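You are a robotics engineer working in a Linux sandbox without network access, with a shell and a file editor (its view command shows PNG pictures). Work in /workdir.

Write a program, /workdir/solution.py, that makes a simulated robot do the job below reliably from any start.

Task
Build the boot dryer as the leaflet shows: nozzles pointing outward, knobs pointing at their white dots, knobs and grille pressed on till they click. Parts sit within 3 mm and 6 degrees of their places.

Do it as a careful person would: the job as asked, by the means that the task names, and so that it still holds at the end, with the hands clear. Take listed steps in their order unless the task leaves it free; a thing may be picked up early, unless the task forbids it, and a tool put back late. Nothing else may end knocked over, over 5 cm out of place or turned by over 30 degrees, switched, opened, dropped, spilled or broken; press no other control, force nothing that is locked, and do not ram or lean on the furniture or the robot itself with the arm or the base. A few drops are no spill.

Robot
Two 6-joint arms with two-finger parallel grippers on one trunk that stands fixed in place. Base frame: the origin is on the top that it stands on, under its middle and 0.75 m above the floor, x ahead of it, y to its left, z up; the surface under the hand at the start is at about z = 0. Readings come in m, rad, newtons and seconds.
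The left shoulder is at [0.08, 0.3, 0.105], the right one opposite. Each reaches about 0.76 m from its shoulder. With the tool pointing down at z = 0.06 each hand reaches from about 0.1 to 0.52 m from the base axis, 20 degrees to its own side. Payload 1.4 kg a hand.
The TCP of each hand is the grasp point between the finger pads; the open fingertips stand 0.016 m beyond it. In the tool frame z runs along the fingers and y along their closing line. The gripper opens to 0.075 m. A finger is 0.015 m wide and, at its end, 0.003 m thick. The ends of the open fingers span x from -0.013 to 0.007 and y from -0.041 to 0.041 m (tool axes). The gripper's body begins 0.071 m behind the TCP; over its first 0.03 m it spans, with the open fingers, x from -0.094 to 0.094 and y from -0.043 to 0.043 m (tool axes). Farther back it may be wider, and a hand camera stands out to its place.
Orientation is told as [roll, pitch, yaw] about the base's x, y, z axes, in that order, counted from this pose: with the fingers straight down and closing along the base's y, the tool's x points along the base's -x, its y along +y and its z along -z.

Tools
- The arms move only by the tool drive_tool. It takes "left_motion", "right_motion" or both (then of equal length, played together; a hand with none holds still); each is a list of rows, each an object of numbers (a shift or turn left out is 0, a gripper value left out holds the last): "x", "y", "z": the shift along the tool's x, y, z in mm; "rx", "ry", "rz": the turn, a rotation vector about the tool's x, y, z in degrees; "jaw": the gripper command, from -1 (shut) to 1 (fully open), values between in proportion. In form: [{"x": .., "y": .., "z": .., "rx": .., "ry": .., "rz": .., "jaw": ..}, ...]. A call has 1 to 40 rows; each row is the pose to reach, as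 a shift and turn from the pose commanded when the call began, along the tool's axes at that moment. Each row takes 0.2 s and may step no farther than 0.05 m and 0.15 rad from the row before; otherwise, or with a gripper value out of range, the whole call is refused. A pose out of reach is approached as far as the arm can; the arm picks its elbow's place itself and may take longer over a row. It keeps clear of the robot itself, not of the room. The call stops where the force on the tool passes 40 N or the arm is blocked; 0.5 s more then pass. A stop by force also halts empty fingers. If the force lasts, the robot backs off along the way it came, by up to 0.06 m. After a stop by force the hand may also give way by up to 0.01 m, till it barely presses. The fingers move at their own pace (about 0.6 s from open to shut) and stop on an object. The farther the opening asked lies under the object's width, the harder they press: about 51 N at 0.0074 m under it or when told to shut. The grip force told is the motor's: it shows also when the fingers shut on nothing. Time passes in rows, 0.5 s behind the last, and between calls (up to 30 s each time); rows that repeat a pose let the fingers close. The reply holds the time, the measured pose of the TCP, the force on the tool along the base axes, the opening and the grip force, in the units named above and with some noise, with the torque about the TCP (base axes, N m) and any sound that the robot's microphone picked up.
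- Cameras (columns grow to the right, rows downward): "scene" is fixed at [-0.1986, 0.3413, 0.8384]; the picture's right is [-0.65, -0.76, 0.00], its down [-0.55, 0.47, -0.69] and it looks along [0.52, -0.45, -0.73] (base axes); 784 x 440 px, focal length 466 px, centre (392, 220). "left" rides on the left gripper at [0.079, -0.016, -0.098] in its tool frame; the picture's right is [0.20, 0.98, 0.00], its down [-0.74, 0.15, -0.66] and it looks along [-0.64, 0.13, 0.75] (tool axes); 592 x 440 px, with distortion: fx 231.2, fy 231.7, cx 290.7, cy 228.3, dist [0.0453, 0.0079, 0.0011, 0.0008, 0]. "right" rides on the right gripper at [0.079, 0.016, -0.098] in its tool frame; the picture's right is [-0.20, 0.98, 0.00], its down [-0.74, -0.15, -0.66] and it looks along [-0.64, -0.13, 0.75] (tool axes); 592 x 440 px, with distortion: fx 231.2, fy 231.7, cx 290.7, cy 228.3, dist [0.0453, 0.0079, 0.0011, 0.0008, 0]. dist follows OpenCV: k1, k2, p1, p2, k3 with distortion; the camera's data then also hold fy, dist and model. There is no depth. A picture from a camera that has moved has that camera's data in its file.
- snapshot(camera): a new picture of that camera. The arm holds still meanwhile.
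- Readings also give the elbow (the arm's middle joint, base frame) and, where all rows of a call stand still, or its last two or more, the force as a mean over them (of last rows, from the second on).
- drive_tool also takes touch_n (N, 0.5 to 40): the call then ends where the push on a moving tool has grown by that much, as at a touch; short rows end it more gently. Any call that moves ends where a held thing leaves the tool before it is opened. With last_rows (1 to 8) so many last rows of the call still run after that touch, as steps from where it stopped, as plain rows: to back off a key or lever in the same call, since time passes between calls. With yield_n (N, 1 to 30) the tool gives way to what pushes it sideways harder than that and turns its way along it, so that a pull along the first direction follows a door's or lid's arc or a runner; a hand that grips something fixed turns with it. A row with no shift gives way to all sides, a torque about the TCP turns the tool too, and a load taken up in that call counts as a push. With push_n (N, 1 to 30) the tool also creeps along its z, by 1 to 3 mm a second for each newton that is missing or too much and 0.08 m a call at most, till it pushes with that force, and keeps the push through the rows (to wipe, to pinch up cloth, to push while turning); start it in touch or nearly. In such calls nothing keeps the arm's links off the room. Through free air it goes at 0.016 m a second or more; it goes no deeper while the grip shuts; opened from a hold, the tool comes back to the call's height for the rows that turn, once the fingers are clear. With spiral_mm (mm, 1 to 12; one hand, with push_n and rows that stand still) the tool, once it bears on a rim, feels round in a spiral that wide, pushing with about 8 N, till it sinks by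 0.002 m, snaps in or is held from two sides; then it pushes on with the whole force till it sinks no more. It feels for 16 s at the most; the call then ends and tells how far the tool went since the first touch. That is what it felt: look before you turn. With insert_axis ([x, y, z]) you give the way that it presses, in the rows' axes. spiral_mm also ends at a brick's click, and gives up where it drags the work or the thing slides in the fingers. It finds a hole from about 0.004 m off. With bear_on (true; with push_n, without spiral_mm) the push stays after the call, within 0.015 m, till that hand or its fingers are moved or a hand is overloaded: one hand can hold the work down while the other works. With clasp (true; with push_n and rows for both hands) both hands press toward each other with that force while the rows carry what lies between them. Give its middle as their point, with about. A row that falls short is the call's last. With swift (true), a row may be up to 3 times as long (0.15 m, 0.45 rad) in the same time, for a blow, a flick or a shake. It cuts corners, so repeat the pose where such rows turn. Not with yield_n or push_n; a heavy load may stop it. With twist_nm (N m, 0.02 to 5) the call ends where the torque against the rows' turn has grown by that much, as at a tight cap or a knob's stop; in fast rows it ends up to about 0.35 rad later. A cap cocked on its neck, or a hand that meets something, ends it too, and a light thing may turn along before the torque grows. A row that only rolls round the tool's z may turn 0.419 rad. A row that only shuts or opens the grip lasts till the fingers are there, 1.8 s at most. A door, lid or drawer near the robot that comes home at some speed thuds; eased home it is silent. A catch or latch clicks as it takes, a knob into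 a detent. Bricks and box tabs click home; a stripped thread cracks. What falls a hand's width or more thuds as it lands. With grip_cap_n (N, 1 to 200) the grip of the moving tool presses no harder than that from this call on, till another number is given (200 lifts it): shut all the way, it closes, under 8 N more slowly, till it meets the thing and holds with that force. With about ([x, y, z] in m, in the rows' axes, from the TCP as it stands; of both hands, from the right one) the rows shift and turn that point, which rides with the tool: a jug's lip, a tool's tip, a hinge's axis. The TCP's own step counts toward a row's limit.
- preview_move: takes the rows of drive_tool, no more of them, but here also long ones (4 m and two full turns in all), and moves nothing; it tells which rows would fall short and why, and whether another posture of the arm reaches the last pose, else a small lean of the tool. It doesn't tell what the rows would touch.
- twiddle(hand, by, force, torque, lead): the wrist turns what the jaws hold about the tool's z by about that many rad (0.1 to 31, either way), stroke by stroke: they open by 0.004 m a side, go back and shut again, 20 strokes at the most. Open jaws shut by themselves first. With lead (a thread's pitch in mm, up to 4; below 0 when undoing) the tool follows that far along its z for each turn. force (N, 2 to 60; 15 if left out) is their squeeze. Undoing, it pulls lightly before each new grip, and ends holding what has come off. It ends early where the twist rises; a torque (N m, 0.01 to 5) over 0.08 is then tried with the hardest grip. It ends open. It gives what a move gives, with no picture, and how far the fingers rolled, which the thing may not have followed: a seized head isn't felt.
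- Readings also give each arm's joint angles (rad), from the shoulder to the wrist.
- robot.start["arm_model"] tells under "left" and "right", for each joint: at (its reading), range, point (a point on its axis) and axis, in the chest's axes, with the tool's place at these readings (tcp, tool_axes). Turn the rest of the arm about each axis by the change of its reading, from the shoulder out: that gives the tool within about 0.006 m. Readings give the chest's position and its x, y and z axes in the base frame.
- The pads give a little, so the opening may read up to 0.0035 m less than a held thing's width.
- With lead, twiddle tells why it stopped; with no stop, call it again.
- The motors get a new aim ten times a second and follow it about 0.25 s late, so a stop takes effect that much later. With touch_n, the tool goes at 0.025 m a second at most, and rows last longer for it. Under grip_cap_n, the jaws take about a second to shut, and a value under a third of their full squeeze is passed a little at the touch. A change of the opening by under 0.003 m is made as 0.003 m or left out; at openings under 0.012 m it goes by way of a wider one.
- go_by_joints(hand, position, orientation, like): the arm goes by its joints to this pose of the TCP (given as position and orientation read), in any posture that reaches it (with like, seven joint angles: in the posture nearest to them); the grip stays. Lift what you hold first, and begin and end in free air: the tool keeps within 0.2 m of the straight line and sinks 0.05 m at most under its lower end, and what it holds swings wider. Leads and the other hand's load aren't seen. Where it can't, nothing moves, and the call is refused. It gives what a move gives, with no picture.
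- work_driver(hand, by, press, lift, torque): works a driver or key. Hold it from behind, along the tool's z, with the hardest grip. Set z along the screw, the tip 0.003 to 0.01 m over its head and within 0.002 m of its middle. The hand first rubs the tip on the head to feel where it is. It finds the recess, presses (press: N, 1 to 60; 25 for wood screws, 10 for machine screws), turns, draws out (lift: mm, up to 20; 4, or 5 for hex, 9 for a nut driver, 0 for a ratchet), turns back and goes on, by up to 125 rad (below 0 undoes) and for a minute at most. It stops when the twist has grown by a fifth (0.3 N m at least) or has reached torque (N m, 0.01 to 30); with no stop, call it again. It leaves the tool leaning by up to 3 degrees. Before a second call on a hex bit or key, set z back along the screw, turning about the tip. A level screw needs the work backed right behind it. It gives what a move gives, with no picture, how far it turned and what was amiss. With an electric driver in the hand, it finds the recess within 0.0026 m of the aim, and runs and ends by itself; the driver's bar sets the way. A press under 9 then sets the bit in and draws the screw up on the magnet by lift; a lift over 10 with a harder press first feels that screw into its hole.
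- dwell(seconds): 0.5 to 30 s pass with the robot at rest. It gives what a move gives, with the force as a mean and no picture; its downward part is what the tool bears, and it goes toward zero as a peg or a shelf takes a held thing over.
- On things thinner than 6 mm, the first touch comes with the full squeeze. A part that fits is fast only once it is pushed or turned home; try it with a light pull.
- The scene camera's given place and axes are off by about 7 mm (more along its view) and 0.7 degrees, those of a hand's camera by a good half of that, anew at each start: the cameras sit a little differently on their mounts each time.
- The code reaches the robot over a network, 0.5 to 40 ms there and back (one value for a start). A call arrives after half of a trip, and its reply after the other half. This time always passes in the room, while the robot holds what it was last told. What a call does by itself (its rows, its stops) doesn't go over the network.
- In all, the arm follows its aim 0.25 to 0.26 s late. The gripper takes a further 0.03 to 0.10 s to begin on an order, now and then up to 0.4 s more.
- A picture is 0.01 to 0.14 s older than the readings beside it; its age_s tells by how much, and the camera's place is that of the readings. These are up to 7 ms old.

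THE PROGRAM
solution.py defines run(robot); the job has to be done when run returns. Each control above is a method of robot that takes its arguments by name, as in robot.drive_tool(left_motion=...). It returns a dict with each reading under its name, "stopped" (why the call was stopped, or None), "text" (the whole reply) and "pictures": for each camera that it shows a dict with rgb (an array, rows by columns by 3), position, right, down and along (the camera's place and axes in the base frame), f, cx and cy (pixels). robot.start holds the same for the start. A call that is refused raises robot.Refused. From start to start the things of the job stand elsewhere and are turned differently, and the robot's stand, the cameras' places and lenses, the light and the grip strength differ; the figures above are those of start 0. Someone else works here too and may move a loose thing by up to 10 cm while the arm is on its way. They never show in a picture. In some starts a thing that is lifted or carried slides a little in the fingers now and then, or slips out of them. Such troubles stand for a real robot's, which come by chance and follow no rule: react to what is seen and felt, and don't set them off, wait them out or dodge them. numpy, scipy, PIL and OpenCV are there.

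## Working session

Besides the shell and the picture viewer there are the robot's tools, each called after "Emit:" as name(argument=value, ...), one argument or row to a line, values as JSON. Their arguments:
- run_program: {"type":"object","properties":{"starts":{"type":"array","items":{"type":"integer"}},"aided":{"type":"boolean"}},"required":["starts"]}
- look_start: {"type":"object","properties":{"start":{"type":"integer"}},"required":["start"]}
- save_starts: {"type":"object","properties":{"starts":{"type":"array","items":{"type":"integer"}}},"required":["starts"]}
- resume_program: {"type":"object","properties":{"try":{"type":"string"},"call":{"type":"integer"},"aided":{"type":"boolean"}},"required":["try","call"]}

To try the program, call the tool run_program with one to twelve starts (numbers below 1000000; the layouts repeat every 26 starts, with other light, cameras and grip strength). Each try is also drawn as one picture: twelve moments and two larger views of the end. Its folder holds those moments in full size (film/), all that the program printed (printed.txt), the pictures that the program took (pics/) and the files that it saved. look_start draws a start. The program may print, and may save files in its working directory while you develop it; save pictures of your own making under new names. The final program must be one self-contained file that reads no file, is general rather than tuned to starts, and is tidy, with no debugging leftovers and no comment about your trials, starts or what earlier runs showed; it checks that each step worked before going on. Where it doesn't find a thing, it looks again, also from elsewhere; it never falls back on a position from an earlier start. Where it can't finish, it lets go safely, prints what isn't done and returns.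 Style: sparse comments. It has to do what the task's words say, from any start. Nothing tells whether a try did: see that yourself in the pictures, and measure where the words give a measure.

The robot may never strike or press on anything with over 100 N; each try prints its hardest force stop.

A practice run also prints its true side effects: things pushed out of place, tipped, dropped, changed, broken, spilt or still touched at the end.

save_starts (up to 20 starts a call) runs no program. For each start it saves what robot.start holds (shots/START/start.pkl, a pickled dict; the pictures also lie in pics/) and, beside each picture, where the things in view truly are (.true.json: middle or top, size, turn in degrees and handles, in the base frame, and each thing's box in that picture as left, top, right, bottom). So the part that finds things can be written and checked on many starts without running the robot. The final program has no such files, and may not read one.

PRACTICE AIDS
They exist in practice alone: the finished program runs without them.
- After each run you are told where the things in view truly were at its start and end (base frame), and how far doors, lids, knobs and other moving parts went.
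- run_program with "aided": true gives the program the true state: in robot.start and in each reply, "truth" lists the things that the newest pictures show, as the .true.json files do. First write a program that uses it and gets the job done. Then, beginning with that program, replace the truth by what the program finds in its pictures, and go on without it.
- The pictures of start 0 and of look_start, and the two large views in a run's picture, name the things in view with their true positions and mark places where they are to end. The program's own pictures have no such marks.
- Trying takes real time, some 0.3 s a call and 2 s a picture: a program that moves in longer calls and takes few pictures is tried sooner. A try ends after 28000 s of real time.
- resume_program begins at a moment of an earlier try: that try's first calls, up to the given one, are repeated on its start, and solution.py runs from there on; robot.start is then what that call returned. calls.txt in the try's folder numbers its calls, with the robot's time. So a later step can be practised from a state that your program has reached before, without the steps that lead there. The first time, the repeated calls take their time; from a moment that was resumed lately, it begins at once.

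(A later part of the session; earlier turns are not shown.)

Emit:
run_program(
  starts=[108,110,118,120,123,124,125,126,128,129],
)

```text
start 108: the program ran to its end; ended at 1291 s after 934 calls; force stops 0; side effects: none; picture: runs/028_start108/film.png
truly, at the start (base frame, m): boot dryer base middle [0.288, 0.003, 0.042], turned -97.0 degrees; dryer air filter middle [0.014, 0.141, 0.014], turned -180.0 degrees; cedar scent block middle [0.461, -0.097, 0.023], turned -166.0 degrees; drip cup middle [0.203, 0.386, 0.007], turned -177.0 degrees; long air tube middle [0.474, 0.034, 0.048], turned -127.0 degrees; shoe nozzle middle [0.403, 0.207, 0.04], turned 0.0 degrees; drip cup middle [0.277, -0.272, 0.007], turned -174.0 degrees; long air tube middle [0.407, -0.214, 0.048], turned -119.0 degrees; shoe nozzle middle [0.355, -0.388, 0.04], turned -126.0 degrees; drip cup middle [0.356, 0.483, 0.007], turned 55.0 degrees; long air tube middle [0.525, 0.256, 0.048], turned 139.0 degrees; short extension tube middle [0.185, 0.299, 0.036], turned 93.0 degrees; boot nozzle middle [0.334, 0.317, 0.048], turned 179.0 degrees; drip cup middle [0.249, -0.452, 0.007], turned -58.0 degrees; long air tube middle [0.473, -0.291, 0.048], turned 87.0 degrees; short extension tube middle [0.456, -0.432, 0.036], turned 81.0 degrees
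truly, at the end (base frame, m): boot dryer base middle [0.288, 0.003, 0.042], turned -97.0 degrees; cedar scent block middle [0.385, -0.009, 0.051], turned 84.0 degrees; drip cup middle [0.366, 0.08, 0.057], turned 117.0 degrees; long air tube middle [0.231, 0.096, 0.111], turned -134.0 degrees; shoe nozzle middle [0.21, -0.084, 0.179], turned -97.0 degrees; drip cup middle [0.345, -0.09, 0.057], turned -1.0 degrees; long air tube middle [0.345, -0.09, 0.111], turned -167.0 degrees; shoe nozzle middle [0.233, 0.107, 0.179], turned 82.0 degrees; drip cup middle [0.232, 0.096, 0.057], turned 48.0 degrees; long air tube middle [0.366, 0.079, 0.111], turned 132.0 degrees; short extension tube middle [0.366, 0.079, 0.175], turned 36.0 degrees; boot nozzle middle [0.344, -0.103, 0.238], turned -97.0 degrees; drip cup middle [0.21, -0.073, 0.057], turned 25.0 degrees; long air tube middle [0.211, -0.073, 0.111], turned 100.0 degrees; short extension tube middle [0.346, -0.09, 0.175], turned 31.0 degrees; boot nozzle middle [0.368, 0.093, 0.238], turned 82.0 degrees
186 pics 1611 s; 10 events: 292:F  not get round the heat knob@g|791:STOP  the held thing left the tool; the comma|791:lose extension in feel|791:F n slipped out of the fingers@go|861:F ould come too near the robot@g|870:F ould come too near the robot@g|879:F ould come too near the robot
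yaws [-1.4, -1.3, -0.5, 0.3, -0.9, -0.4]

start 110: the program ran to its end; ended at 1056 s after 785 calls; force stops 0; side effects: none; picture: runs/028_start110/film.png
truly, at the start (base frame, m): boot dryer base middle [0.291, -0.001, 0.042], turned -88.0 degrees; dryer air filter middle [0.059, 0.096, 0.014], turned 45.0 degrees; cedar scent block middle [0.469, -0.027, 0.023], turned -135.0 degrees; drip cup middle [0.289, 0.469, 0.007], turned 121.0 degrees; long air tube middle [0.484, 0.16, 0.048], turned 4.0 degrees; shoe nozzle middle [0.304, 0.202, 0.04], turned -42.0 degrees; drip cup middle [0.251, -0.318, 0.007], turned 16.0 degrees; long air tube middle [0.479, -0.23, 0.048], turned -78.0 degrees; shoe nozzle middle [0.413, -0.305, 0.04], turned -7.0 degrees; long air tube middle [0.536, 0.268, 0.048], turned -110.0 degrees; short extension tube middle [0.478, 0.389, 0.036], turned 147.0 degrees; boot nozzle middle [0.396, 0.41, 0.048], turned -71.0 degrees; drip cup middle [0.209, -0.426, 0.007], turned 47.0 degrees; long air tube middle [0.652, -0.285, 0.048], turned -70.0 degrees; short extension tube middle [0.461, -0.377, 0.036], turned -37.0 degrees; boot nozzle middle [0.346, -0.379, 0.048], turned 34.0 degrees
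truly, at the end (base frame, m): boot dryer base middle [0.291, -0.001, 0.042], turned -88.0 degrees; cedar scent block middle [0.388, 0.002, 0.051], turned -89.0 degrees; drip cup middle [0.221, 0.082, 0.057], turned 122.0 degrees; long air tube middle [0.221, 0.081, 0.111], turned 6.0 degrees; shoe nozzle middle [0.227, -0.1, 0.179], turned -88.0 degrees; drip cup middle [0.226, -0.089, 0.057], turned 78.0 degrees; long air tube middle [0.362, -0.085, 0.111], turned -57.0 degrees; shoe nozzle middle [0.221, 0.092, 0.179], turned 92.0 degrees; drip cup middle [0.357, 0.086, 0.057], turned -168.0 degrees; long air tube middle [0.357, 0.086, 0.111], turned 161.0 degrees; short extension tube middle [0.357, 0.086, 0.175], turned 79.0 degrees; boot nozzle middle [0.363, -0.099, 0.238], turned -88.0 degrees; drip cup middle [0.362, -0.085, 0.057], turned 79.0 degrees; long air tube middle [0.226, -0.089, 0.111], turned -69.0 degrees; short extension tube middle [0.362, -0.084, 0.175], turned -114.0 degrees; boot nozzle middle [0.358, 0.1, 0.238], turned 92.0 degrees
153 pics 1294 s; 1 events: 358:unseen timer knob in inspect #56
yaws [0.5, 0.3, 0.5, -0.1, 1.0, 0.6]

start 118: the program ran to its end; ended at 1278 s after 903 calls; force stops 0; side effects: none; picture: runs/028_start118/film.png
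truly, at the start (base frame, m): boot dryer base middle [0.34, -0.091, 0.042], turned -92.0 degrees; dryer air filter middle [0.43, 0.12, 0.014], turned 98.0 degrees; cedar scent block middle [0.444, -0.304, 0.023], turned -102.0 degrees; drip cup middle [0.131, 0.109, 0.007], turned -144.0 degrees; long air tube middle [0.538, 0.159, 0.048], turned -168.0 degrees; shoe nozzle middle [0.251, 0.19, 0.04], turned -147.0 degrees; drip cup middle [0.102, -0.6, 0.007], turned 179.0 degrees; long air tube middle [0.537, -0.489, 0.048], turned 132.0 degrees; shoe nozzle middle [0.405, -0.416, 0.04], turned 137.0 degrees; drip cup middle [0.214, 0.324, 0.007], turned 177.0 degrees; long air tube middle [0.479, 0.272, 0.048], turned 52.0 degrees; short extension tube middle [0.351, 0.208, 0.036], turned 117.0 degrees; boot nozzle middle [0.317, 0.323, 0.048], turned -168.0 degrees; drip cup middle [0.188, -0.577, 0.007], turned -76.0 degrees; long air tube middle [0.589, -0.401, 0.048], turned -144.0 degrees; short extension tube middle [0.423, -0.507, 0.036], turned -124.0 degrees
truly, at the end (base frame, m): boot dryer base middle [0.34, -0.09, 0.042], turned -92.0 degrees; cedar scent block middle [0.436, -0.094, 0.051], turned -92.0 degrees; drip cup middle [0.405, -0.178, 0.057], turned -27.0 degrees; long air tube middle [0.411, -0.008, 0.111], turned 149.0 degrees; shoe nozzle middle [0.275, 0.008, 0.179], turned 88.0 degrees; drip cup middle [0.411, -0.009, 0.057], turned -114.0 degrees; long air tube middle [0.405, -0.178, 0.111], turned 124.0 degrees; shoe nozzle middle [0.268, -0.184, 0.179], turned -92.0 degrees; drip cup middle [0.275, -0.002, 0.057], turned -116.0 degrees; long air tube middle [0.275, -0.002, 0.111], turned -40.0 degrees; short extension tube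 middle [0.41, -0.008, 0.175], turned 25.0 degrees; boot nozzle middle [0.411, 0.006, 0.238], turned 88.0 degrees; drip cup middle [0.269, -0.173, 0.057], turned -28.0 degrees; long air tube middle [0.268, -0.173, 0.111], turned -145.0 degrees; short extension tube middle [0.405, -0.177, 0.175], turned -21.0 degrees; boot nozzle middle [0.404, -0.191, 0.238], turned -91.0 degrees
175 pics 1656 s; 13 events: 177:STOP  it sank and bears again, or is held fro|177:spiral [  3   2 -20]|251:spiral [-1  0 -2]|251:jam filt|342:unseen heat knob in approach #50|342:lose heat knob in approach|345:replan heat knob|881:STOP  it sank and bears again, or is held fro|881:spiral 
yaws [2.2, 0.1, 0.6, 1.4, 0.9, 0.6]

start 120: the program ran to its end; ended at 1873 s after 1218 calls; force stops 0; side effects: none; picture: runs/028_start120/film.png
truly, at the start (base frame, m): boot dryer base middle [0.341, -0.088, 0.042], turned -81.0 degrees; dryer air filter middle [0.013, 0.124, 0.014], turned 104.0 degrees; cedar scent block middle [0.379, -0.599, 0.023], turned 148.0 degrees; drip cup middle [0.109, 0.024, 0.007], turned -93.0 degrees; long air tube middle [0.554, 0.193, 0.048], turned -32.0 degrees; shoe nozzle middle [0.259, 0.186, 0.04], turned 124.0 degrees; drip cup middle [0.426, -0.51, 0.007], turned 69.0 degrees; long air tube middle [0.447, -0.345, 0.048], turned -100.0 degrees; shoe nozzle middle [0.308, -0.352, 0.04], turned 129.0 degrees; drip cup middle [0.158, 0.216, 0.007], turned 30.0 degrees; long air tube middle [0.411, 0.237, 0.048], turned -169.0 degrees; short extension tube middle [0.335, 0.35, 0.036], turned 35.0 degrees; boot nozzle middle [0.412, 0.384, 0.048], turned -5.0 degrees; long air tube middle [0.337, -0.476, 0.048], turned 102.0 degrees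; short extension tube middle [0.609, -0.331, 0.036], turned -150.0 degrees; dryer intake grille middle [0.417, 0.154, 0.011], turned -148.0 degrees
truly, at the end (base frame, m): boot dryer base middle [0.341, -0.089, 0.042], turned -81.0 degrees; cedar scent block middle [0.437, -0.073, 0.051], turned -82.0 degrees; drip cup middle [0.422, -0.162, 0.057], turned 175.0 degrees; long air tube middle [0.396, 0.006, 0.111], turned -20.0 degrees; shoe nozzle middle [0.29, -0.194, 0.179], turned -81.0 degrees; drip cup middle [0.261, -0.014, 0.057], turned 79.0 degrees; long air tube middle [0.422, -0.162, 0.111], turned -65.0 degrees; shoe nozzle middle [0.26, -0.005, 0.179], turned 99.0 degrees; drip cup middle [0.395, 0.006, 0.057], turned -51.0 degrees; long air tube middle [0.261, -0.015, 0.111], turned 121.0 degrees; short extension tube middle [0.396, 0.007, 0.175], turned -27.0 degrees; boot nozzle middle [0.423, -0.175, 0.238], turned -81.0 degrees; drip cup middle [0.287, -0.182, 0.057], turned 26.0 degrees; long air tube middle [0.288, -0.183, 0.111], turned 111.0 degrees; short extension tube middle [0.422, -0.161, 0.175], turned 114.0 degrees; boot nozzle middle [0.394, 0.021, 0.238], turned 98.0 degrees
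truly, parts that move: small spray bottle trigger turns from 0 (shut) to 20 (open) degrees: -0 at the start, -0 to -0 on the way, -0 at the end
229 pics 3115 s; 42 events: 189:spiral [ 0  1 -1]|189:jam ceda|223:spiral [-1  1  0]|223:jam ceda|257:spiral [-2 -1 -1]|257:jam ceda|301:spiral [2 1 1]|301:jam ceda|302:F e cedar block does not go on@carry|371:spiral [16  7 -1]|371:jam ceda|377:F ifted too far in the fingers@put_on|504:F
yaws [-1.2, 0.9, -0.9, -0.1, 0.3, 1.0]

start 123: the program ran to its end; ended at 1325 s after 941 calls; force stops 0; side effects: none; picture: runs/028_start123/film.png
truly, at the start (base frame, m): boot dryer base middle [0.299, 0.093, 0.042], turned -98.0 degrees; dryer air filter middle [0.36, 0.566, 0.014], turned -88.0 degrees; cedar scent block middle [0.169, -0.131, 0.023], turned -100.0 degrees; drip cup middle [0.569, 0.388, 0.007], turned 152.0 degrees; long air tube middle [0.478, 0.414, 0.048], turned 2.0 degrees; shoe nozzle middle [0.362, 0.454, 0.04], turned -89.0 degrees; drip cup middle [0.229, -0.268, 0.007], turned 33.0 degrees; long air tube middle [0.448, -0.293, 0.048], turned 131.0 degrees; shoe nozzle middle [0.319, -0.185, 0.04], turned -53.0 degrees; drip cup middle [0.09, 0.521, 0.007], turned -90.0 degrees; long air tube middle [0.603, 0.482, 0.048], turned -53.0 degrees; short extension tube middle [0.289, 0.513, 0.036], turned -79.0 degrees; boot nozzle middle [0.286, 0.383, 0.048], turned -90.0 degrees; long air tube middle [0.098, -0.121, 0.048], turned -33.0 degrees; short extension tube middle [0.313, -0.289, 0.036], turned 178.0 degrees; boot nozzle middle [0.496, -0.374, 0.048], turned -22.0 degrees
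truly, at the end (base frame, m): boot dryer base middle [0.299, 0.093, 0.042], turned -98.0 degrees; cedar scent block middle [0.395, 0.08, 0.051], turned -98.0 degrees; drip cup middle [0.378, 0.168, 0.057], turned 145.0 degrees; long air tube middle [0.243, 0.186, 0.111], turned -25.0 degrees; shoe nozzle middle [0.22, 0.007, 0.179], turned -98.0 degrees; drip cup middle [0.22, 0.018, 0.057], turned -164.0 degrees; long air tube middle [0.221, 0.018, 0.111], turned 153.0 degrees; shoe nozzle middle [0.244, 0.197, 0.179], turned 82.0 degrees; drip cup middle [0.243, 0.185, 0.057], turned -7.0 degrees; long air tube middle [0.355, 0.0, 0.111], turned -139.0 degrees; short extension tube middle [0.378, 0.168, 0.175], turned -92.0 degrees; boot nozzle middle [0.381, 0.182, 0.238], turned 79.0 degrees; drip cup middle [0.355, -0.001, 0.057], turned 50.0 degrees; long air tube middle [0.378, 0.168, 0.111], turned -18.0 degrees; short extension tube middle [0.355, 0.0, 0.175], turned 170.0 degrees; boot nozzle middle [0.353, -0.014, 0.238], turned -99.0 degrees
188 pics 1719 s; 10 events: 246:spiral [ 0  0 -1]|246:jam filt|338:STOP  the held thing left the tool; the comma|338:lose heat knob in feel|338:F b slipped out of the fingers@look_held|429:unseen timer knob in inspect #64|979:off boot z1 a-55|1043:F  to set the boot nozzle down@put_down|
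yaws [2.5, 2.9, -2.5, -0.7, -0.2, -0.4]

start 124: the program ran to its end; ended at 1851 s after 1194 calls; force stops 0; side effects: none; picture: runs/028_start124/film.png
truly, at the start (base frame, m): boot dryer base middle [0.314, -0.082, 0.042], turned -93.0 degrees; dryer air filter middle [0.37, 0.132, 0.014], turned 91.0 degrees; cedar scent block middle [0.239, -0.356, 0.023], turned -85.0 degrees; drip cup middle [0.177, 0.3, 0.007], turned -122.0 degrees; long air tube middle [0.261, 0.281, 0.048], turned 8.0 degrees; shoe nozzle middle [0.341, 0.27, 0.04], turned -118.0 degrees; drip cup middle [0.163, -0.278, 0.007], turned -65.0 degrees; long air tube middle [0.467, -0.326, 0.048], turned 159.0 degrees; shoe nozzle middle [0.358, -0.33, 0.04], turned 5.0 degrees; drip cup middle [0.293, 0.396, 0.007], turned 169.0 degrees; long air tube middle [0.481, -0.053, 0.048], turned -112.0 degrees; short extension tube middle [0.433, 0.37, 0.036], turned 59.0 degrees; boot nozzle middle [0.424, 0.232, 0.048], turned 49.0 degrees; drip cup middle [0.5, -0.408, 0.007], turned 62.0 degrees; long air tube middle [0.305, -0.548, 0.048], turned -124.0 degrees; short extension tube middle [0.625, -0.323, 0.036], turned -27.0 degrees
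truly, at the end (base frame, m): boot dryer base middle [0.314, -0.082, 0.042], turned -93.0 degrees; cedar scent block middle [0.411, -0.086, 0.051], turned -94.0 degrees; shoe nozzle middle [0.242, -0.173, 0.179], turned -93.0 degrees; drip cup middle [0.378, -0.169, 0.057], turned -128.0 degrees; long air tube middle [0.378, -0.169, 0.111], turned 157.0 degrees; shoe nozzle middle [0.251, 0.018, 0.179], turned 87.0 degrees; short extension tube middle [0.386, 0.0, 0.175], turned 16.0 degrees; boot nozzle middle [0.387, 0.014, 0.238], turned 87.0 degrees; drip cup middle [0.242, -0.162, 0.057], turned 99.0 degrees; long air tube middle [0.242, -0.163, 0.111], turned -38.0 degrees; short extension tube middle [0.378, -0.169, 0.175], turned -117.0 degrees; boot nozzle middle [0.377, -0.183, 0.238], turned -93.0 degrees; dryer intake grille middle [0.344, -0.083, 0.061], turned -121.0 degrees; dryer timer knob middle [0.223, -0.077, 0.059], turned -92.0 degrees; dryer heat knob middle [0.276, -0.08, 0.059], turned -95.0 degrees; small spray bottle trigger middle [0.39, 0.629, 0.18], turned to -0.0 degrees (shut 0.0, open 20.0)
truly, parts that move: small spray bottle trigger turns from 0 (shut) to 20 (open) degrees: -0 at the start, -0 to -0 on the way, -0 at the end
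223 pics 2511 s; 43 events: 243:unseen filter in approach #44|243:lose filter in approach|246:replan filter|322:spiral [ 1  0 -1]|322:jam filt|355:spiral [1 0 0]|355:jam filt|391:spiral [0 0 0]|391:jam filt|427:spiral [1 1 0]|427:jam filt|428:F the filter does not go on@carry|498:spiral 
yaws [-1.2, -0.0, -0.3, -0.1, 0.6, 0.4]

start 125: the program ran to its end; ended at 1157 s after 834 calls; force stops 0; side effects: none; picture: runs/028_start125/film.png
truly, at the start (base frame, m): boot dryer base middle [0.285, -0.133, 0.042], turned -80.0 degrees; dryer air filter middle [0.115, 0.164, 0.014], turned 165.0 degrees; cedar scent block middle [0.557, -0.468, 0.023], turned -96.0 degrees; drip cup middle [0.215, 0.22, 0.007], turned -110.0 degrees; long air tube middle [0.454, 0.087, 0.048], turned 17.0 degrees; shoe nozzle middle [0.342, 0.204, 0.04], turned 4.0 degrees; drip cup middle [0.091, -0.467, 0.007], turned 164.0 degrees; long air tube middle [0.475, -0.356, 0.048], turned -6.0 degrees; shoe nozzle middle [0.252, -0.416, 0.04], turned -127.0 degrees; drip cup middle [0.287, 0.385, 0.007], turned 133.0 degrees; long air tube middle [0.538, 0.272, 0.048], turned -75.0 degrees; short extension tube middle [0.471, 0.008, 0.036], turned -51.0 degrees; boot nozzle middle [0.376, 0.262, 0.048], turned -4.0 degrees; drip cup middle [0.376, -0.455, 0.007], turned -171.0 degrees; long air tube middle [0.342, -0.378, 0.048], turned -29.0 degrees; short extension tube middle [0.545, -0.374, 0.036], turned -43.0 degrees
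truly, at the end (base frame, m): boot dryer base middle [0.285, -0.133, 0.042], turned -80.0 degrees; cedar scent block middle [0.38, -0.117, 0.051], turned -80.0 degrees; drip cup middle [0.203, -0.062, 0.057], turned 60.0 degrees; long air tube middle [0.202, -0.062, 0.111], turned 27.0 degrees; shoe nozzle middle [0.234, -0.24, 0.179], turned -80.0 degrees; drip cup middle [0.366, -0.205, 0.057], turned 174.0 degrees; long air tube middle [0.233, -0.229, 0.111], turned 4.0 degrees; shoe nozzle middle [0.2, -0.051, 0.179], turned 101.0 degrees; drip cup middle [0.337, -0.038, 0.057], turned -176.0 degrees; long air tube middle [0.337, -0.038, 0.111], turned 178.0 degrees; short extension tube middle [0.337, -0.038, 0.175], turned 50.0 degrees; boot nozzle middle [0.335, -0.024, 0.238], turned 99.0 degrees; drip cup middle [0.233, -0.229, 0.057], turned -164.0 degrees; long air tube middle [0.367, -0.206, 0.111], turned -27.0 degrees; short extension tube middle [0.367, -0.206, 0.175], turned -67.0 degrees; boot nozzle middle [0.37, -0.22, 0.238], turned -79.0 degrees
164 pics 1482 s; 3 events: 241:F the arm was held up@approach|852:off boot z-1 a61|893:off boot z-2 a12
yaws [1.5, 0.1, -0.3, 1.2, 1.6, -0.1]

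start 126: the program ran to its end; ended at 1240 s after 922 calls; force stops 0; side effects: none; picture: runs/028_start126/film.png
truly, at the start (base frame, m): boot dryer base middle [0.311, -0.104, 0.042], turned -92.0 degrees; dryer air filter middle [0.098, -0.167, 0.014], turned -173.0 degrees; cedar scent block middle [0.342, -0.412, 0.023], turned 24.0 degrees; drip cup middle [0.234, 0.147, 0.007], turned 107.0 degrees; shoe nozzle middle [0.427, 0.133, 0.04], turned -161.0 degrees; drip cup middle [0.576, -0.513, 0.007], turned 93.0 degrees; long air tube middle [0.558, -0.409, 0.048], turned -164.0 degrees; shoe nozzle middle [0.428, -0.435, 0.04], turned 10.0 degrees; drip cup middle [0.607, 0.322, 0.007], turned 159.0 degrees; long air tube middle [0.328, 0.318, 0.048], turned -17.0 degrees; short extension tube middle [0.345, 0.183, 0.036], turned 105.0 degrees; boot nozzle middle [0.235, 0.34, 0.048], turned 90.0 degrees; drip cup middle [0.13, -0.471, 0.007], turned -75.0 degrees; long air tube middle [0.407, -0.509, 0.048], turned 156.0 degrees; short extension tube middle [0.318, -0.503, 0.036], turned -102.0 degrees; boot nozzle middle [0.274, -0.594, 0.048], turned -110.0 degrees
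truly, at the end (base frame, m): boot dryer base middle [0.311, -0.104, 0.042], turned -92.0 degrees; cedar scent block middle [0.408, -0.108, 0.051], turned 88.0 degrees; drip cup middle [0.246, -0.017, 0.057], turned 165.0 degrees; long air tube middle [0.381, -0.021, 0.111], turned 15.0 degrees; shoe nozzle middle [0.239, -0.198, 0.179], turned -92.0 degrees; drip cup middle [0.24, -0.187, 0.057], turned 91.0 degrees; long air tube middle [0.24, -0.187, 0.111], turned -166.0 degrees; shoe nozzle middle [0.246, -0.007, 0.179], turned 87.0 degrees; drip cup middle [0.381, -0.021, 0.057], turned 157.0 degrees; long air tube middle [0.246, -0.017, 0.111], turned -99.0 degrees; short extension tube middle [0.381, -0.021, 0.175], turned 133.0 degrees; boot nozzle middle [0.382, -0.007, 0.238], turned 89.0 degrees; drip cup middle [0.376, -0.192, 0.057], turned -57.0 degrees; long air tube middle [0.376, -0.191, 0.111], turned 150.0 degrees; short extension tube middle [0.376, -0.19, 0.175], turned -136.0 degrees; boot nozzle middle [0.375, -0.204, 0.238], turned -92.0 degrees
truly, parts that move: small spray bottle trigger turns from 0 (shut) to 20 (open) degrees: -0 at the start, -0 to -0 on the way, -0 at the end
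181 pics 1539 s; 6 events: 348:unseen timer knob in inspect #56|762:F  not get round the extension@g|853:off boot z-0 a51|950:F ot get round the boot nozzle@g|1051:F ot get round the shoe nozzle@g|1127:F ot get round the shoe nozzle@g
yaws [1.3, 1.6, 1.0, -1.1, -1.1, -1.0]

start 128: the program ran to its end; ended at 1694 s after 1145 calls; force stops 0; side effects: none; picture: runs/028_start128/film.png
truly, at the start (base frame, m): boot dryer base middle [0.298, -0.086, 0.042], turned -87.0 degrees; dryer air filter middle [0.18, 0.332, 0.014], turned -67.0 degrees; cedar scent block middle [0.388, -0.287, 0.023], turned 15.0 degrees; long air tube middle [0.244, 0.13, 0.048], turned 101.0 degrees; shoe nozzle middle [0.345, 0.188, 0.04], turned 3.0 degrees; drip cup middle [0.057, -0.436, 0.007], turned -118.0 degrees; long air tube middle [0.31, -0.471, 0.048], turned -79.0 degrees; shoe nozzle middle [0.353, -0.371, 0.04], turned -90.0 degrees; drip cup middle [0.316, 0.353, 0.007], turned 109.0 degrees; long air tube middle [0.445, 0.289, 0.048], turned -137.0 degrees; short extension tube middle [0.469, 0.136, 0.036], turned -106.0 degrees; boot nozzle middle [0.168, 0.115, 0.048], turned 88.0 degrees; drip cup middle [0.434, -0.386, 0.007], turned 121.0 degrees; long air tube middle [0.472, -0.125, 0.048], turned -165.0 degrees; short extension tube middle [0.58, -0.491, 0.036], turned -157.0 degrees; boot nozzle middle [0.416, -0.538, 0.048], turned -67.0 degrees
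truly, at the end (base frame, m): boot dryer base middle [0.298, -0.086, 0.042], turned -87.0 degrees; cedar scent block middle [0.395, -0.081, 0.051], turned -87.0 degrees; drip cup middle [0.362, 0.002, 0.057], turned 52.0 degrees; long air tube middle [0.37, -0.167, 0.111], turned 113.0 degrees; shoe nozzle middle [0.225, 0.007, 0.179], turned 93.0 degrees; drip cup middle [0.37, -0.168, 0.057], turned -101.0 degrees; long air tube middle [0.363, 0.003, 0.111], turned -127.0 degrees; shoe nozzle middle [0.235, -0.183, 0.179], turned -88.0 degrees; drip cup middle [0.227, -0.003, 0.057], turned 111.0 degrees; long air tube middle [0.226, -0.003, 0.111], turned 126.0 degrees; short extension tube middle [0.363, 0.003, 0.175], turned -149.0 degrees; boot nozzle middle [0.363, 0.017, 0.238], turned 91.0 degrees; drip cup middle [0.235, -0.173, 0.057], turned 127.0 degrees; long air tube middle [0.234, -0.173, 0.111], turned -163.0 degrees; short extension tube middle [0.369, -0.167, 0.175], turned 177.0 degrees; boot nozzle middle [0.37, -0.18, 0.238], turned -88.0 degrees
truly, parts that move: small spray bottle trigger turns from 0 (shut) to 20 (open) degrees: -0 at the start, -0 to -0 on the way, -0 at the end
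221 pics 2548 s; 30 events: 231:replan grille|344:F ould come too near the robot@g|354:F ould come too near the robot@g|440:spiral [-1  0  0]|440:jam time|670:STOP  the held thing left the tool; the comma|670:lose air tube in feel|670:F e slipped out of the fingers@go|714:F d not get rou
yaws [-1.8, 0.5, -1.6, -1.0, 0.6, -0.4]

start 129: the program ran to its end; ended at 1343 s after 978 calls; force stops 1, the hardest at 40 N; side effects: none; picture: runs/028_start129/film.png
truly, at the start (base frame, m): boot dryer base middle [0.284, -0.079, 0.042], turned -87.0 degrees; dryer air filter middle [0.435, 0.108, 0.014], turned 0.0 degrees; cedar scent block middle [0.154, -0.257, 0.023], turned 12.0 degrees; drip cup middle [0.11, 0.13, 0.007], turned 42.0 degrees; long air tube middle [0.585, 0.259, 0.048], turned -137.0 degrees; shoe nozzle middle [0.404, 0.189, 0.04], turned 74.0 degrees; drip cup middle [0.124, -0.481, 0.007], turned -88.0 degrees; long air tube middle [0.368, -0.406, 0.048], turned 144.0 degrees; shoe nozzle middle [0.488, -0.358, 0.04], turned -44.0 degrees; drip cup middle [0.177, 0.258, 0.007], turned -121.0 degrees; long air tube middle [0.29, 0.323, 0.048], turned -83.0 degrees; short extension tube middle [0.471, 0.404, 0.036], turned 29.0 degrees; boot nozzle middle [0.408, 0.3, 0.048], turned -98.0 degrees; drip cup middle [0.448, -0.542, 0.007], turned 25.0 degrees; long air tube middle [0.38, -0.304, 0.048], turned -45.0 degrees; short extension tube middle [0.341, -0.554, 0.036], turned 35.0 degrees
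truly, at the end (base frame, m): boot dryer base middle [0.284, -0.079, 0.042], turned -87.0 degrees; shoe nozzle middle [0.221, -0.179, 0.179], turned -85.0 degrees; drip cup middle [0.357, -0.161, 0.057], turned -85.0 degrees; long air tube middle [0.357, -0.161, 0.111], turned 139.0 degrees; shoe nozzle middle [0.211, 0.013, 0.179], turned 93.0 degrees; boot nozzle middle [0.347, 0.023, 0.238], turned 92.0 degrees; drip cup middle [0.221, -0.168, 0.057], turned 58.0 degrees; long air tube middle [0.22, -0.168, 0.111], turned -42.0 degrees; short extension tube middle [0.357, -0.162, 0.175], turned 88.0 degrees; boot nozzle middle [0.358, -0.176, 0.238], turned -86.0 degrees; dryer intake grille middle [0.314, -0.078, 0.061], turned -134.0 degrees; dryer timer knob middle [0.192, -0.084, 0.059], turned -90.0 degrees; dryer heat knob middle [0.246, -0.081, 0.059], turned -86.0 degrees; small spray bottle trigger middle [0.39, 0.629, 0.18], turned to -0.0 degrees (shut 0.0, open 20.0); small spray bottle middle [0.4, 0.6, 0.112], turned -70.0 degrees
truly, parts that move: small spray bottle trigger turns from 0 (shut) to 20 (open) degrees: -0 at the start, -0 to -0 on the way, -0 at the end
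185 pics 1789 s; 13 events: 411:spiral [ 1  1 -1]|411:jam time|446:spiral [1 0 0]|446:jam time|467:STOP  the force on the tool passed its limit |541:F d not get round the drip cup@g|725:spiral [ 0  0 -1]|725:jam air |1016:off boot z-1 a80|1057:off boot z-1 a11
yaws [1.5, -0.4, -0.3, 0.6, 0.1, 1.5]
```

```bash
cd /workdir; ls runs/028_start108; for s in 108 118 120 123 124 125 126 128 129; do echo "== $s"; grep '^!!' runs/028_start$s/debug.txt | cut -c4-70 | tr '\n' '|'; echo; done
```

```text
calls.txt
debug.txt
film
film.png
log.pkl
pics
printed.txt
solution.py
v
== 108
292:F  not get round the heat knob@g|791:STOP  the held thing left the tool; the comma|791:lose extension in feel|791:F n slipped out of the fingers@go|861:F ould come too near the robot@g|870:F ould come too near the robot@g|879:F ould come too near the robot@g|886:F ould come too near the robot@g|890:F ould come too near the robot@g|1223:F ot get round the shoe nozzle@g|
== 118
177:STOP  it sank and bears again, or is held fro|177:spiral [  3   2 -20]|251:spiral [-1  0 -2]|251:jam filt|342:unseen heat knob in approach #50|342:lose heat knob in approach|345:replan heat knob|881:STOP  it sank and bears again, or is held fro|881:spiral [ -3  -2 -19]|985:off boot z-0 a70|1008:F ot get round the boot nozzle@g|1042:off boot z0 a20|1062:held boot nozzle #145 True [ 5.2  3.8  5.1  0.4 -0.7 -1.2]|
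== 120
189:spiral [ 0  1 -1]|189:jam ceda|223:spiral [-1  1  0]|223:jam ceda|257:spiral [-2 -1 -1]|257:jam ceda|262:held cedar block #34 True [ 0.2  1.4  1.5  5.4 -0.3 -0.5]|301:spiral [2 1 1]|301:jam ceda|302:F e cedar block does not go on@carry|371:spiral [16  7 -1]|371:jam ceda|375:held cedar block #44 True [-0.2 -2.4 -3.8 -0.7 -0.2 -0. ]|377:held cedar block #45 True [  0.3 -16.5   9.2  -3.3   0.   -0.4]|377:F ifted too far in the fingers@put_on|387:held cedar block #46 True [-0.3 19.6 -4.3  5.   0.2  0.8]|504:F did not get round the grille@g|660:spiral [ 1  1 -1]|660:jam time|697:spiral [1 1 0]|697:jam time|734:spiral [1 0 0]|734:jam time|737:held timer knob #86 True [-0.3  0.6 -0.   3.9  1.8  1.8]|771:spiral [1 0 0]|771:jam time|773:F he timer knob does not go on@carry|778:held timer knob #89 True [-0.5  2.1  1.8  5.6  2.1  0.2]|826:unseen timer knob in inspect #96|839:replan drip cup|1372:off boot z0 a49|1448:STOP  the held thing left the tool; the comma|1448:lose boot nozzle in feel|1448:F e slipped out of the fingers@go|1517:off boot z0 a-40|1750:spiral [0 0 0]|1750:jam shoe|1784:spiral [-1 -1  0]|1784:jam shoe|1786:held shoe nozzle #221 True [-1.7  0.3  0.3  0.8  4.3  0.7]|1818:spiral [ 0 -1  0]|1818:jam shoe|
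== 123
246:spiral [ 0  0 -1]|246:jam filt|338:STOP  the held thing left the tool; the comma|338:lose heat knob in feel|338:F b slipped out of the fingers@look_held|429:unseen timer knob in inspect #64|979:off boot z1 a-55|1043:held boot nozzle #148 True [-15.7  -3.   -0.1  -7.7  40.3   0.|1043:F  to set the boot nozzle down@put_down|1218:F ot get round the shoe nozzle@g|
== 124
243:unseen filter in approach #44|243:lose filter in approach|246:replan filter|322:spiral [ 1  0 -1]|322:jam filt|355:spiral [1 0 0]|355:jam filt|391:spiral [0 0 0]|391:jam filt|427:spiral [1 1 0]|427:jam filt|428:F the filter does not go on@carry|498:spiral [-1  2 -1]|498:jam filt|536:spiral [-1  1  0]|536:jam filt|574:spiral [0 1 0]|574:jam filt|612:spiral [1 0 0]|612:jam filt|613:F the filter does not go on@carry|686:spiral [-1  0 -2]|686:jam filt|720:spiral [0 1 0]|720:jam filt|754:spiral [ 1  3 -1]|754:jam filt|933:spiral [-1  1  0]|933:jam time|969:spiral [1 0 0]|969:jam time|993:unseen timer knob in inspect #112|1002:unseen timer knob in inspect #113|1016:replan drip cup|1166:GUARD line_to|1259:spiral [0 0 0]|1259:jam air |1291:spiral [ 0 -1  0]|1291:jam air |1327:spiral [1 0 0]|1327:jam air |1614:off boot z-1 a90|1659:off boot z0 a20|
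== 125
241:F the arm was held up@approach|852:off boot z-1 a61|893:off boot z-2 a12|
== 126
348:unseen timer knob in inspect #56|762:F  not get round the extension@g|853:off boot z-0 a51|950:F ot get round the boot nozzle@g|1051:F ot get round the shoe nozzle@g|1127:F ot get round the shoe nozzle@g|
== 128
231:replan grille|344:F ould come too near the robot@g|354:F ould come too near the robot@g|440:spiral [-1  0  0]|440:jam time|670:STOP  the held thing left the tool; the comma|670:lose air tube in feel|670:F e slipped out of the fingers@go|714:F d not get round the air tube@g|811:spiral [ 0 -1  0]|811:jam air |842:spiral [0 0 0]|842:jam air |920:spiral [ 1  0 -1]|920:jam air |952:spiral [0 0 0]|952:jam air |984:spiral [0 0 0]|984:jam air |1016:spiral [0 0 0]|1016:jam air |1017:F the air tube does not go on@carry|1052:held air tube #136 True [-3.5 -1.7  1.5 -0.6  0.2  0. ]|1273:STOP  the held thing left the tool; the comma|1273:lose boot nozzle in feel|1273:F e slipped out of the fingers@go|1351:off boot z-2 a120|1384:off boot z-1 a40|1431:replan boot nozzle|1491:off boot z-0 a-41|
== 129
411:spiral [ 1  1 -1]|411:jam time|446:spiral [1 0 0]|446:jam time|467:STOP  the force on the tool passed its limit |541:F d not get round the drip cup@g|725:spiral [ 0  0 -1]|725:jam air |1016:off boot z-1 a80|1057:off boot z-1 a11|1072:held boot nozzle #147 True [ 3.7  3.   7.7 -1.3  3.1 -1.2]|1073:held boot nozzle #148 True [ 3.8  3.3  8.2 -1.3  3.4 -1.1]|1074:held boot nozzle #149 True [ 3.6  3.4  8.  -1.3  3.3  0.1]|
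```

View /workdir/runs/028_start120/film.png

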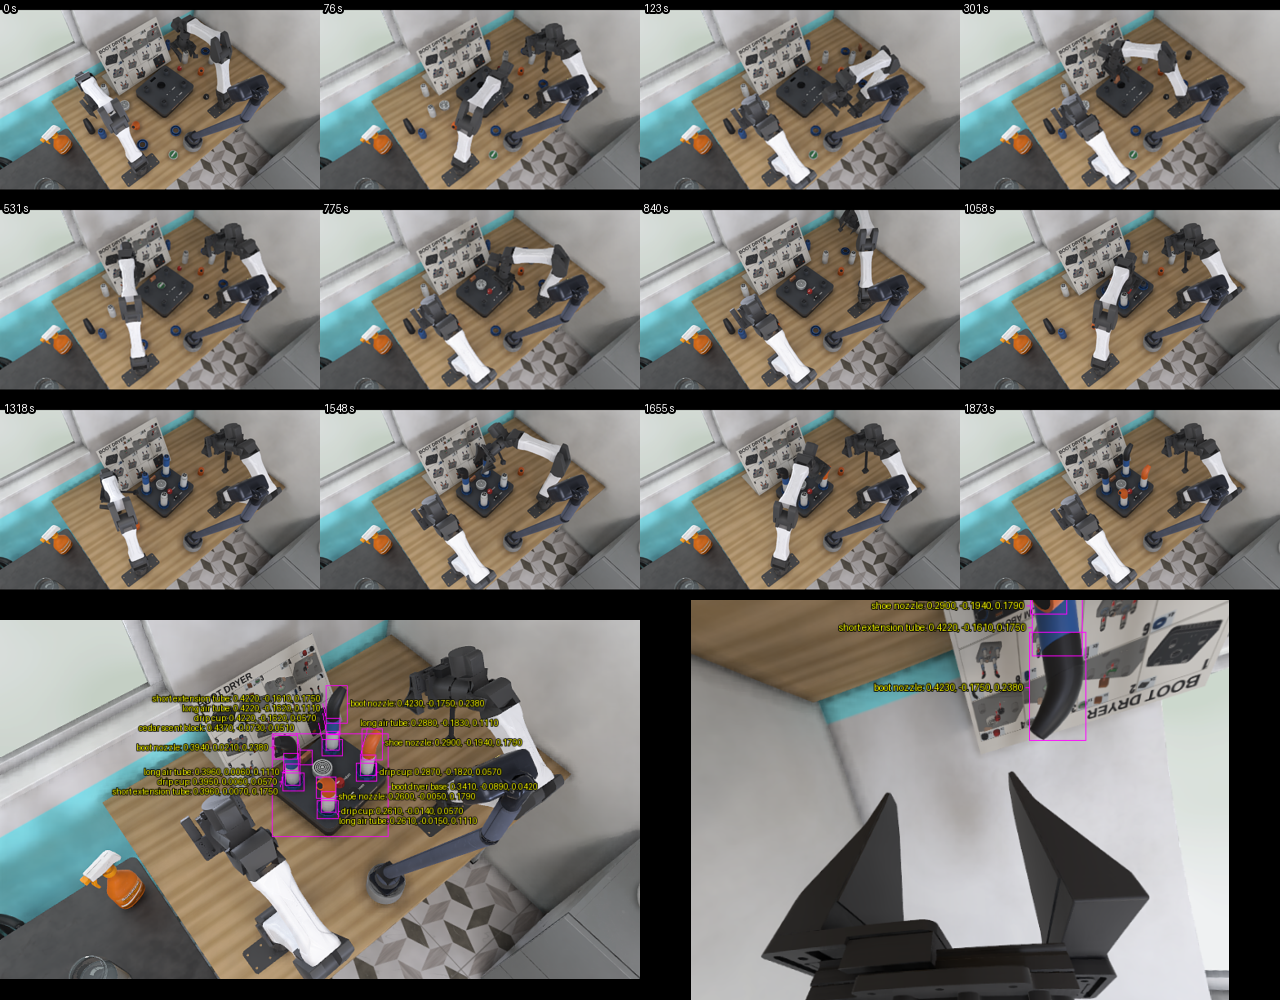

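```bash
cd /workdir; grep -n -A48 'CARRY cedar' runs/028_start120/debug.txt | grep -v 'text' | cut -c1-150 | head -75
```

```text
20:123s CARRY cedar block right place from [ 379. -603.] to [97.  0.] yaw -90 tilt 24 w 40 score 83 keep 17 wall 124
21-    measure 28 approach cedar block [ 0.4 -2.4  0.9  0.   0.   1.4] 0.47 55
22-    measure 28 review boot nozzle [ 0.8 -1.5  2.   0.   0.2 -1.3] 0.7 83
23-    measure 29 approach cedar block [ 1.9  0.3  2.5 -0.   0.  -2.4] 0.59 70
24-      settle False [ 1.3 -0.7  2.1] [ 0.1 -0.   0.1]
25-      settle True [-0.3  0.5 -0.6] [-0.4 -0.1  0.1]
26-    grasp gap -0.8 force 54.7
27-    held 30 True [ 0.4  1.5  1.   1.5  0.  -1.6] 0.77 48
28-    held 31 True [ 0.   0.1  0.   0.2 -0.1 -0. ] 0.84 49
29-    sight 31 right True [-0.8 -1.9 -1.4 -0.   0.1  0.1] 0.6 214
30-      settle False [0.9 0.9 3.3] [ 0.3  0.3 -0.2]
31-      settle True [-0.3 -0.3  0.2] [ 0.1  0.1 -0.1]
32-      press 8 [ 0.1  0.2 -0.2] z 49.1 F [-0.9, -1.1, 9.2] False
33-!! 189:spiral [ 0  1 -1]
34-    enter False miss [ -1.3  -2.2 -20. ]
35-!! 189:jam ceda
36-    held 32 True [-0.6 -0.2  1.  -0.4  0.1  0.3] 0.85 47
37-    sight 32 right True [ 1.  -0.2 -1.3  0.  -0.2  0.1] 0.61 207
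38-      settle False [-1.9 -2.5  4.4] [-0.6 -0.2  0.2]
39-      settle False [-2.3 -1.8  2.5] [-0.2 -0.4  0.1]
40-      press 8 [-0.1 -0.7 -0.6] z 48.8 F [-4.9, -3.4, 19.8] False
41-!! 223:spiral [-1  1  0]
42-    enter False miss [ -0.9  -2.3 -20.5]
43-!! 223:jam ceda
44-    held 33 True [ 0.  -0.3  0.3 -0.1 -0.  -0. ] 0.84 47
45-    sight 33 right True [ 0.1  0.1 -0.8  0.1 -0.1  0.2] 0.58 206
46-      settle False [ 1.7 -1.5  4.1] [ 0.1  0.5 -0.2]
47-      settle False [ 1.3 -1.2  3. ] [-0.1  0.4  0. ]
48-      press 8 [-0.1  1.4  0.1] z 49.2 F [-4.7, -2.9, 20.5] False
49-!! 257:spiral [-2 -1 -1]
50-    enter False miss [ -2.2  -3.2 -20.5]
51-!! 257:jam ceda
52-    held 34 True [ 0.2  1.4  1.5  5.4 -0.3 -0.5] 0.76 47
53-!! 262:held cedar block #34 True [ 0.2  1.4  1.5  5.4 -0.3 -0.5]
54-    sight 34 right True [-1.3  0.4 -0.3  0.   0.1  0.2] 0.58 233
55-    held 35 True [ 0.1 -1.6  0.7 -2.2  0.1  1.1] 0.8 47
56-    sight 35 right True [-1.3 -0.3 -0.  -0.1  0.1  0.2] 0.59 235
57-    held 36 True [ 0.2  0.3  0.9  0.2 -0.1 -0.1] 0.75 46
58-    sight 36 right True [-1.2 -0.9 -0.  -0.   0.1  0.1] 0.55 231
59-      settle False [23.3  9.7  2.9] [ 0.8  4.8 -0.2]
60-      settle False [22.3  9.8  1.5] [ 0.8  4.5 -0.6]
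61-      press 8 [-3.6 -0.7  0.1] z 50.3 F [2.3, 1.2, 19.9] False
62-!! 301:spiral [2 1 1]
63-    enter False miss [ 27.6  10.7 -22.5]
64-!! 301:jam ceda
65-!! 302:F e cedar block does not go on@carry
66-    held 37 True [ 0.1 -0.  -0.  -3.3  0.1 -0.7] 0.74 45
67-      settle True [0.4 0.7 2.1] [0.2 0.3 0.2]
68-      press 4 [-0.5  0.3 -0.8] z 25.7 F [-0.4, -0.2, 5.0] False
--
70:320s CARRY cedar block right place from [ 378. -599.] to [97.  0.] yaw -90 tilt 42 w 40 score 81 keep 17 wall 347
71-    measure 40 approach cedar block [ 0.2 -0.6 -0.3  0.   0.   0. ] 0.63 65
72-    measure 40 review boot nozzle [ 3.6  0.4 -0.5 -0.  -0.   1.2] 0.74 83
73-    measure 41 approach cedar block [ 0.1 -0.7  0.5  0.   0.  -0.3] 0.74 65
74-      settle True [-0.2  0.1  0.3] [-0.3  0.   0.1]
75-      settle False [-1.   1.5  3. ] [-0.1  0.   0. ]
76-    grasp gap -0.8 force 54.4
77-    held 42 True [ 0.2  2.3 -0.2  0.8  0.2  0.3] 0.83 50
78-    held 43 True [-0.2 -0.8  0.1 -0.4  0.1 -0.5] 0.8 46
79-    sight 43 right True [ 0.3 -0.6 -0.6  0.1 -0.1 -0.1] 0.63 211
80-      settle False [0.6 0.6 1. ] [ 0.   0.2 -0.1]
81-      settle True [ 0.  -0.2  0. ] [-0.1 -0.   0. ]
82-      press 8 [-0.   0.6  0.2] z 49.7 F [-0.6, -0.5, 10.6] False
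83-!! 371:spiral [16  7 -1]
84-    enter False miss [-19.2  -9.6 -21. ]
85-!! 371:jam ceda
86-    held 44 True [-0.2 -2.4 -3.8 -0.7 -0.2 -0. ] 0.39 37
87-!! 375:held cedar block #44 True [-0.2 -2.4 -3.8 -0.7 -0.2 -0. ]
88-    sight 44 right True [-0.   0.1 -0.7  0.1 -0.1  0.1] 0.62 202
89-    held 45 True [  0.3 -16.5   9.2  -3.3   0.   -0.4] 0.4 46
90-!! 377:held cedar block #45 True [  0.3 -16.5   9.2  -3.3   0.   -0.4]
91-    sight 45 right True [ 0.6  0.1 -0.2  0.2 -0.2  0.1] 0.59 193
92-!! 377:F ifted too far in the fingers@put_on
93-    held 46 True [-0.3 19.6 -4.3  5.   0.2  0.8] 0.84 50
94-!! 387:held cedar block #46 True [-0.3 19.6 -4.3  5.   0.2  0.8]
```

```bash
cd /workdir; cat src/30_calibration.py; cat dev/sv.py dev/mv.py
```

```text
# ---------------------------------------------------------------- calibration

class Calibration:
    """The dryer's place and all that the readings get wrong, estimated from pictures of the dryer.

    The state holds the dryer's x, y and yaw, the scene camera's error and, for each arm, the error of its
    foot, its joint offsets, the error of its camera's mount, its joints' sag and their backlash.
    """

    ARM = np.r_[[0.025] * 3, [0.01] * 3, [0.04] * 6, [0.004] * 3, [0.006] * 3,
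                0, 0.002, 0.003, 0.01, 0.015, 0, [0.002] * 6] + 1e-6
    START = {'scene': 3, 'left': 9, 'right': 39}
    JITTER = spread_of(0.3 * MM, 0.0015, 0.0015)

    def __init__(self):
        self.x = np.r_[0.3, np.zeros(68)]
        self.cov = np.diag(np.r_[0.1, 0.2, 0.3, [0.007] * 3, [0.01] * 3, self.ARM, self.ARM] ** 2)
        for hand, root in SHOULDER.items():
            self.trust(hand, solve_joints(root, pointing(root[:3, 3] + [0.35, 0, 0.02], 0, 0)), 0.003)
        self.prior = self.x.copy(), self.cov.copy()
        self.samples = []

    def trust(self, hand, q, error):
        """Takes the fingertips' read position at a posture to be right within an error."""
        *frames, tool = chain(SHOULDER[hand], q)
        back, J = inv(tool), np.zeros((3, len(self.x)))
        J[:, self.START[hand]:][:, :12] = np.c_[adjoint(back @ SHOULDER[hand]), joint_twists(back, frames)][:3]
        self.cov -= self.cov @ J.T @ np.linalg.solve(J @ self.cov @ J.T + error ** 2 * np.eye(3), J @ self.cov)

    @property
    def dryer(self):
        return standing(*self.x[:3])

    def terms(self, hand):
        return self.x[self.START[hand]:][:30].reshape(5, 6)

    def root(self, hand):
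        return SHOULDER[hand] @ from_twist(self.terms(hand)[0])

    def mount(self, hand):
        return from_twist(self.terms(hand)[2]) @ MOUNT[hand]

    @staticmethod
    def load(q):
        """Roughly the torque that the arm's weight puts on each joint."""
        upper, fore = q[..., 1], q[..., 1] + q[..., 2]
        hand = fore + q[..., 3]
        wrist = 0.8 * np.sin(hand) + 1.6 * np.sin(hand) * np.cos(q[..., 4])
        elbow = wrist + 5 * np.sin(fore - 0.24)
        none = np.zeros_like(upper)
        return np.stack([none, elbow + 8.4 * np.sin(upper), elbow, wrist, -1.6 * np.cos(hand) * np.sin(q[..., 4]),
                         none], -1)

    def frames(self, hand, q, way=0):
        _, offset, _, sag, lash = self.terms(hand)
        return chain(self.root(hand), q + offset + sag * self.load(q) + lash * way)

    def tool(self, hand, q, way=0):
        return self.frames(hand, q, way)[-1]

    def joints(self, hand, tool):
        """The readings at which the tool truly has this pose."""
        _, offset, _, sag, _ = self.terms(hand)
        q = solve_joints(self.root(hand), tool) - offset
        return q - sag * self.load(q)

    def camera(self, view):
        """The camera's pose, and the twists of the world in it per unit of each state."""
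        J = np.zeros((6, len(self.x)))
        k = self.START[view.camera]
        if view.camera == 'scene':
            J[:, k:k + 6] = -np.eye(6)
            return view.read @ from_twist(self.x[k:k + 6]), J
        frames = self.frames(view.camera, view.q, view.way)
        pose = frames[-1] @ self.mount(view.camera)
        back = inv(pose)
        axes = joint_twists(back, frames)
        J[:, k:k + 30] = -np.hstack([adjoint(back @ self.root(view.camera)), axes, adjoint(back @ frames[-1]),
                                     axes * self.load(view.q), axes * view.way])
        return pose, J

    def expect(self, view, pose, on_dryer=False):
        """A thing's pose in the camera, the derivative of its twist by the state, and the arm's jitter."""
        camera, J = self.camera(view)
        T = inv(camera) @ pose
        J = adjoint(inv(T)) @ J
        if on_dryer:
            J[:, :3] = adjoint(inv(pose) @ shift(self.dryer[:3, 3]))[:, [0, 1, 5]]
        A = adjoint(inv(T) @ shift(0.12 * Z))
        return T, J, A @ self.JITTER @ A.T

    def doubt(self, hand, q):
        """How unsure the dryer's pose would be in a picture from this posture."""
        _, J, jitter = self.expect(SimpleNamespace(camera=hand, q=q, way=0), self.dryer, True)
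        return np.linalg.slogdet(J @ self.cov @ J.T + jitter)[1]

    def add(self, view, measured, information):
        """Takes in the dryer's pose as fitted in a camera's frame; pictures that disagree with the rest count less."""
        camera = SimpleNamespace(camera=view.camera, read=view.read, q=view.q, way=view.way)
        self.samples.append((camera, measured, information))
        mean, cov = self.prior
        for trusted in (camera, camera, None, None):
            A = np.linalg.inv(cov)
            b = A @ (mean - self.x)
            for view, measured, information in self.samples:
                T, J, jitter = self.expect(view, self.dryer, True)
                W, off = information @ np.linalg.inv(np.eye(6) + jitter @ information), to_twist(inv(T) @ measured)
                W /= 1 if view is trusted else 1 + (off @ W @ off / 25) ** 2
                A, b = A + J.T @ W @ J, b + J.T @ W @ off
            self.cov = np.linalg.inv(A)
            self.x = self.x + self.cov @ b

    def loosen(self, distance):
        """Allows for the dryer having slid by about this much."""
        self.cov = self.cov.copy()
        self.cov[:3, :3] += np.diag([1, 1, 25]) * distance ** 2
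        self.prior, self.samples = (self.x.copy(), self.cov.copy()), []
from load import *
# sv.py run n n n ... : whole views with their notes drawn
DR='D' in sys.argv
if DR: sys.argv.remove('D')
def whole(v,draw=True):
    im=(255*(v.rgb[...,::-1]/255.)**0.75).astype('u1').copy()
    for name,T,who,sh in v.notes if draw else ():
        shape=DRYER if name=='dryer' else KINDS[name].shape
        if name=='dryer' and not DR: continue
        e=Edges(v,shape,T,2)
        for p,o,wt in zip(e.uv,e.offset,e.weight): cv2.circle(im,(int(p[0]*4),int(p[1]*4)),3,(0,255,0) if abs(o)<0.8 and wt>0.3 else (0,0,255),-1,cv2.LINE_AA,2)
    im=up(v,im); cv2.putText(im,f'#{v.n}',(3,16),0,0.6,(0,255,255),2); return im
if __name__=='__main__':
    ims=[]
    for a in sys.argv[1:]:
        if '_' in a: d=load(a,False)
        else: ims.append(cv2.resize(whole(d['views'][int(a)]),None,fx=0.85,fy=0.85,interpolation=cv2.INTER_AREA))
    sheet(ims,3)
from load import *
# mv.py run t0 t1 : moves
d=load(sys.argv[1]); c=calib(d)
for m in d['moves']:
    if float(sys.argv[2])<=m['t']<=float(sys.argv[3]):
        rd=chain(SHOULDER[m['hand']],m['q'])[-1]
        print(f"{m['t']:.1f} {m['hand'][0]} {m['who']:10s} n{m['n']} gap{m['gap']*1000:.0f} tool",(m['tool'][:3,3]*1000).round(0),'short',mm(inv(rd)@m['aim']),'q',np.array2string(m['q'],precision=2),'F',m['F'],m['stopped'] or '')
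```

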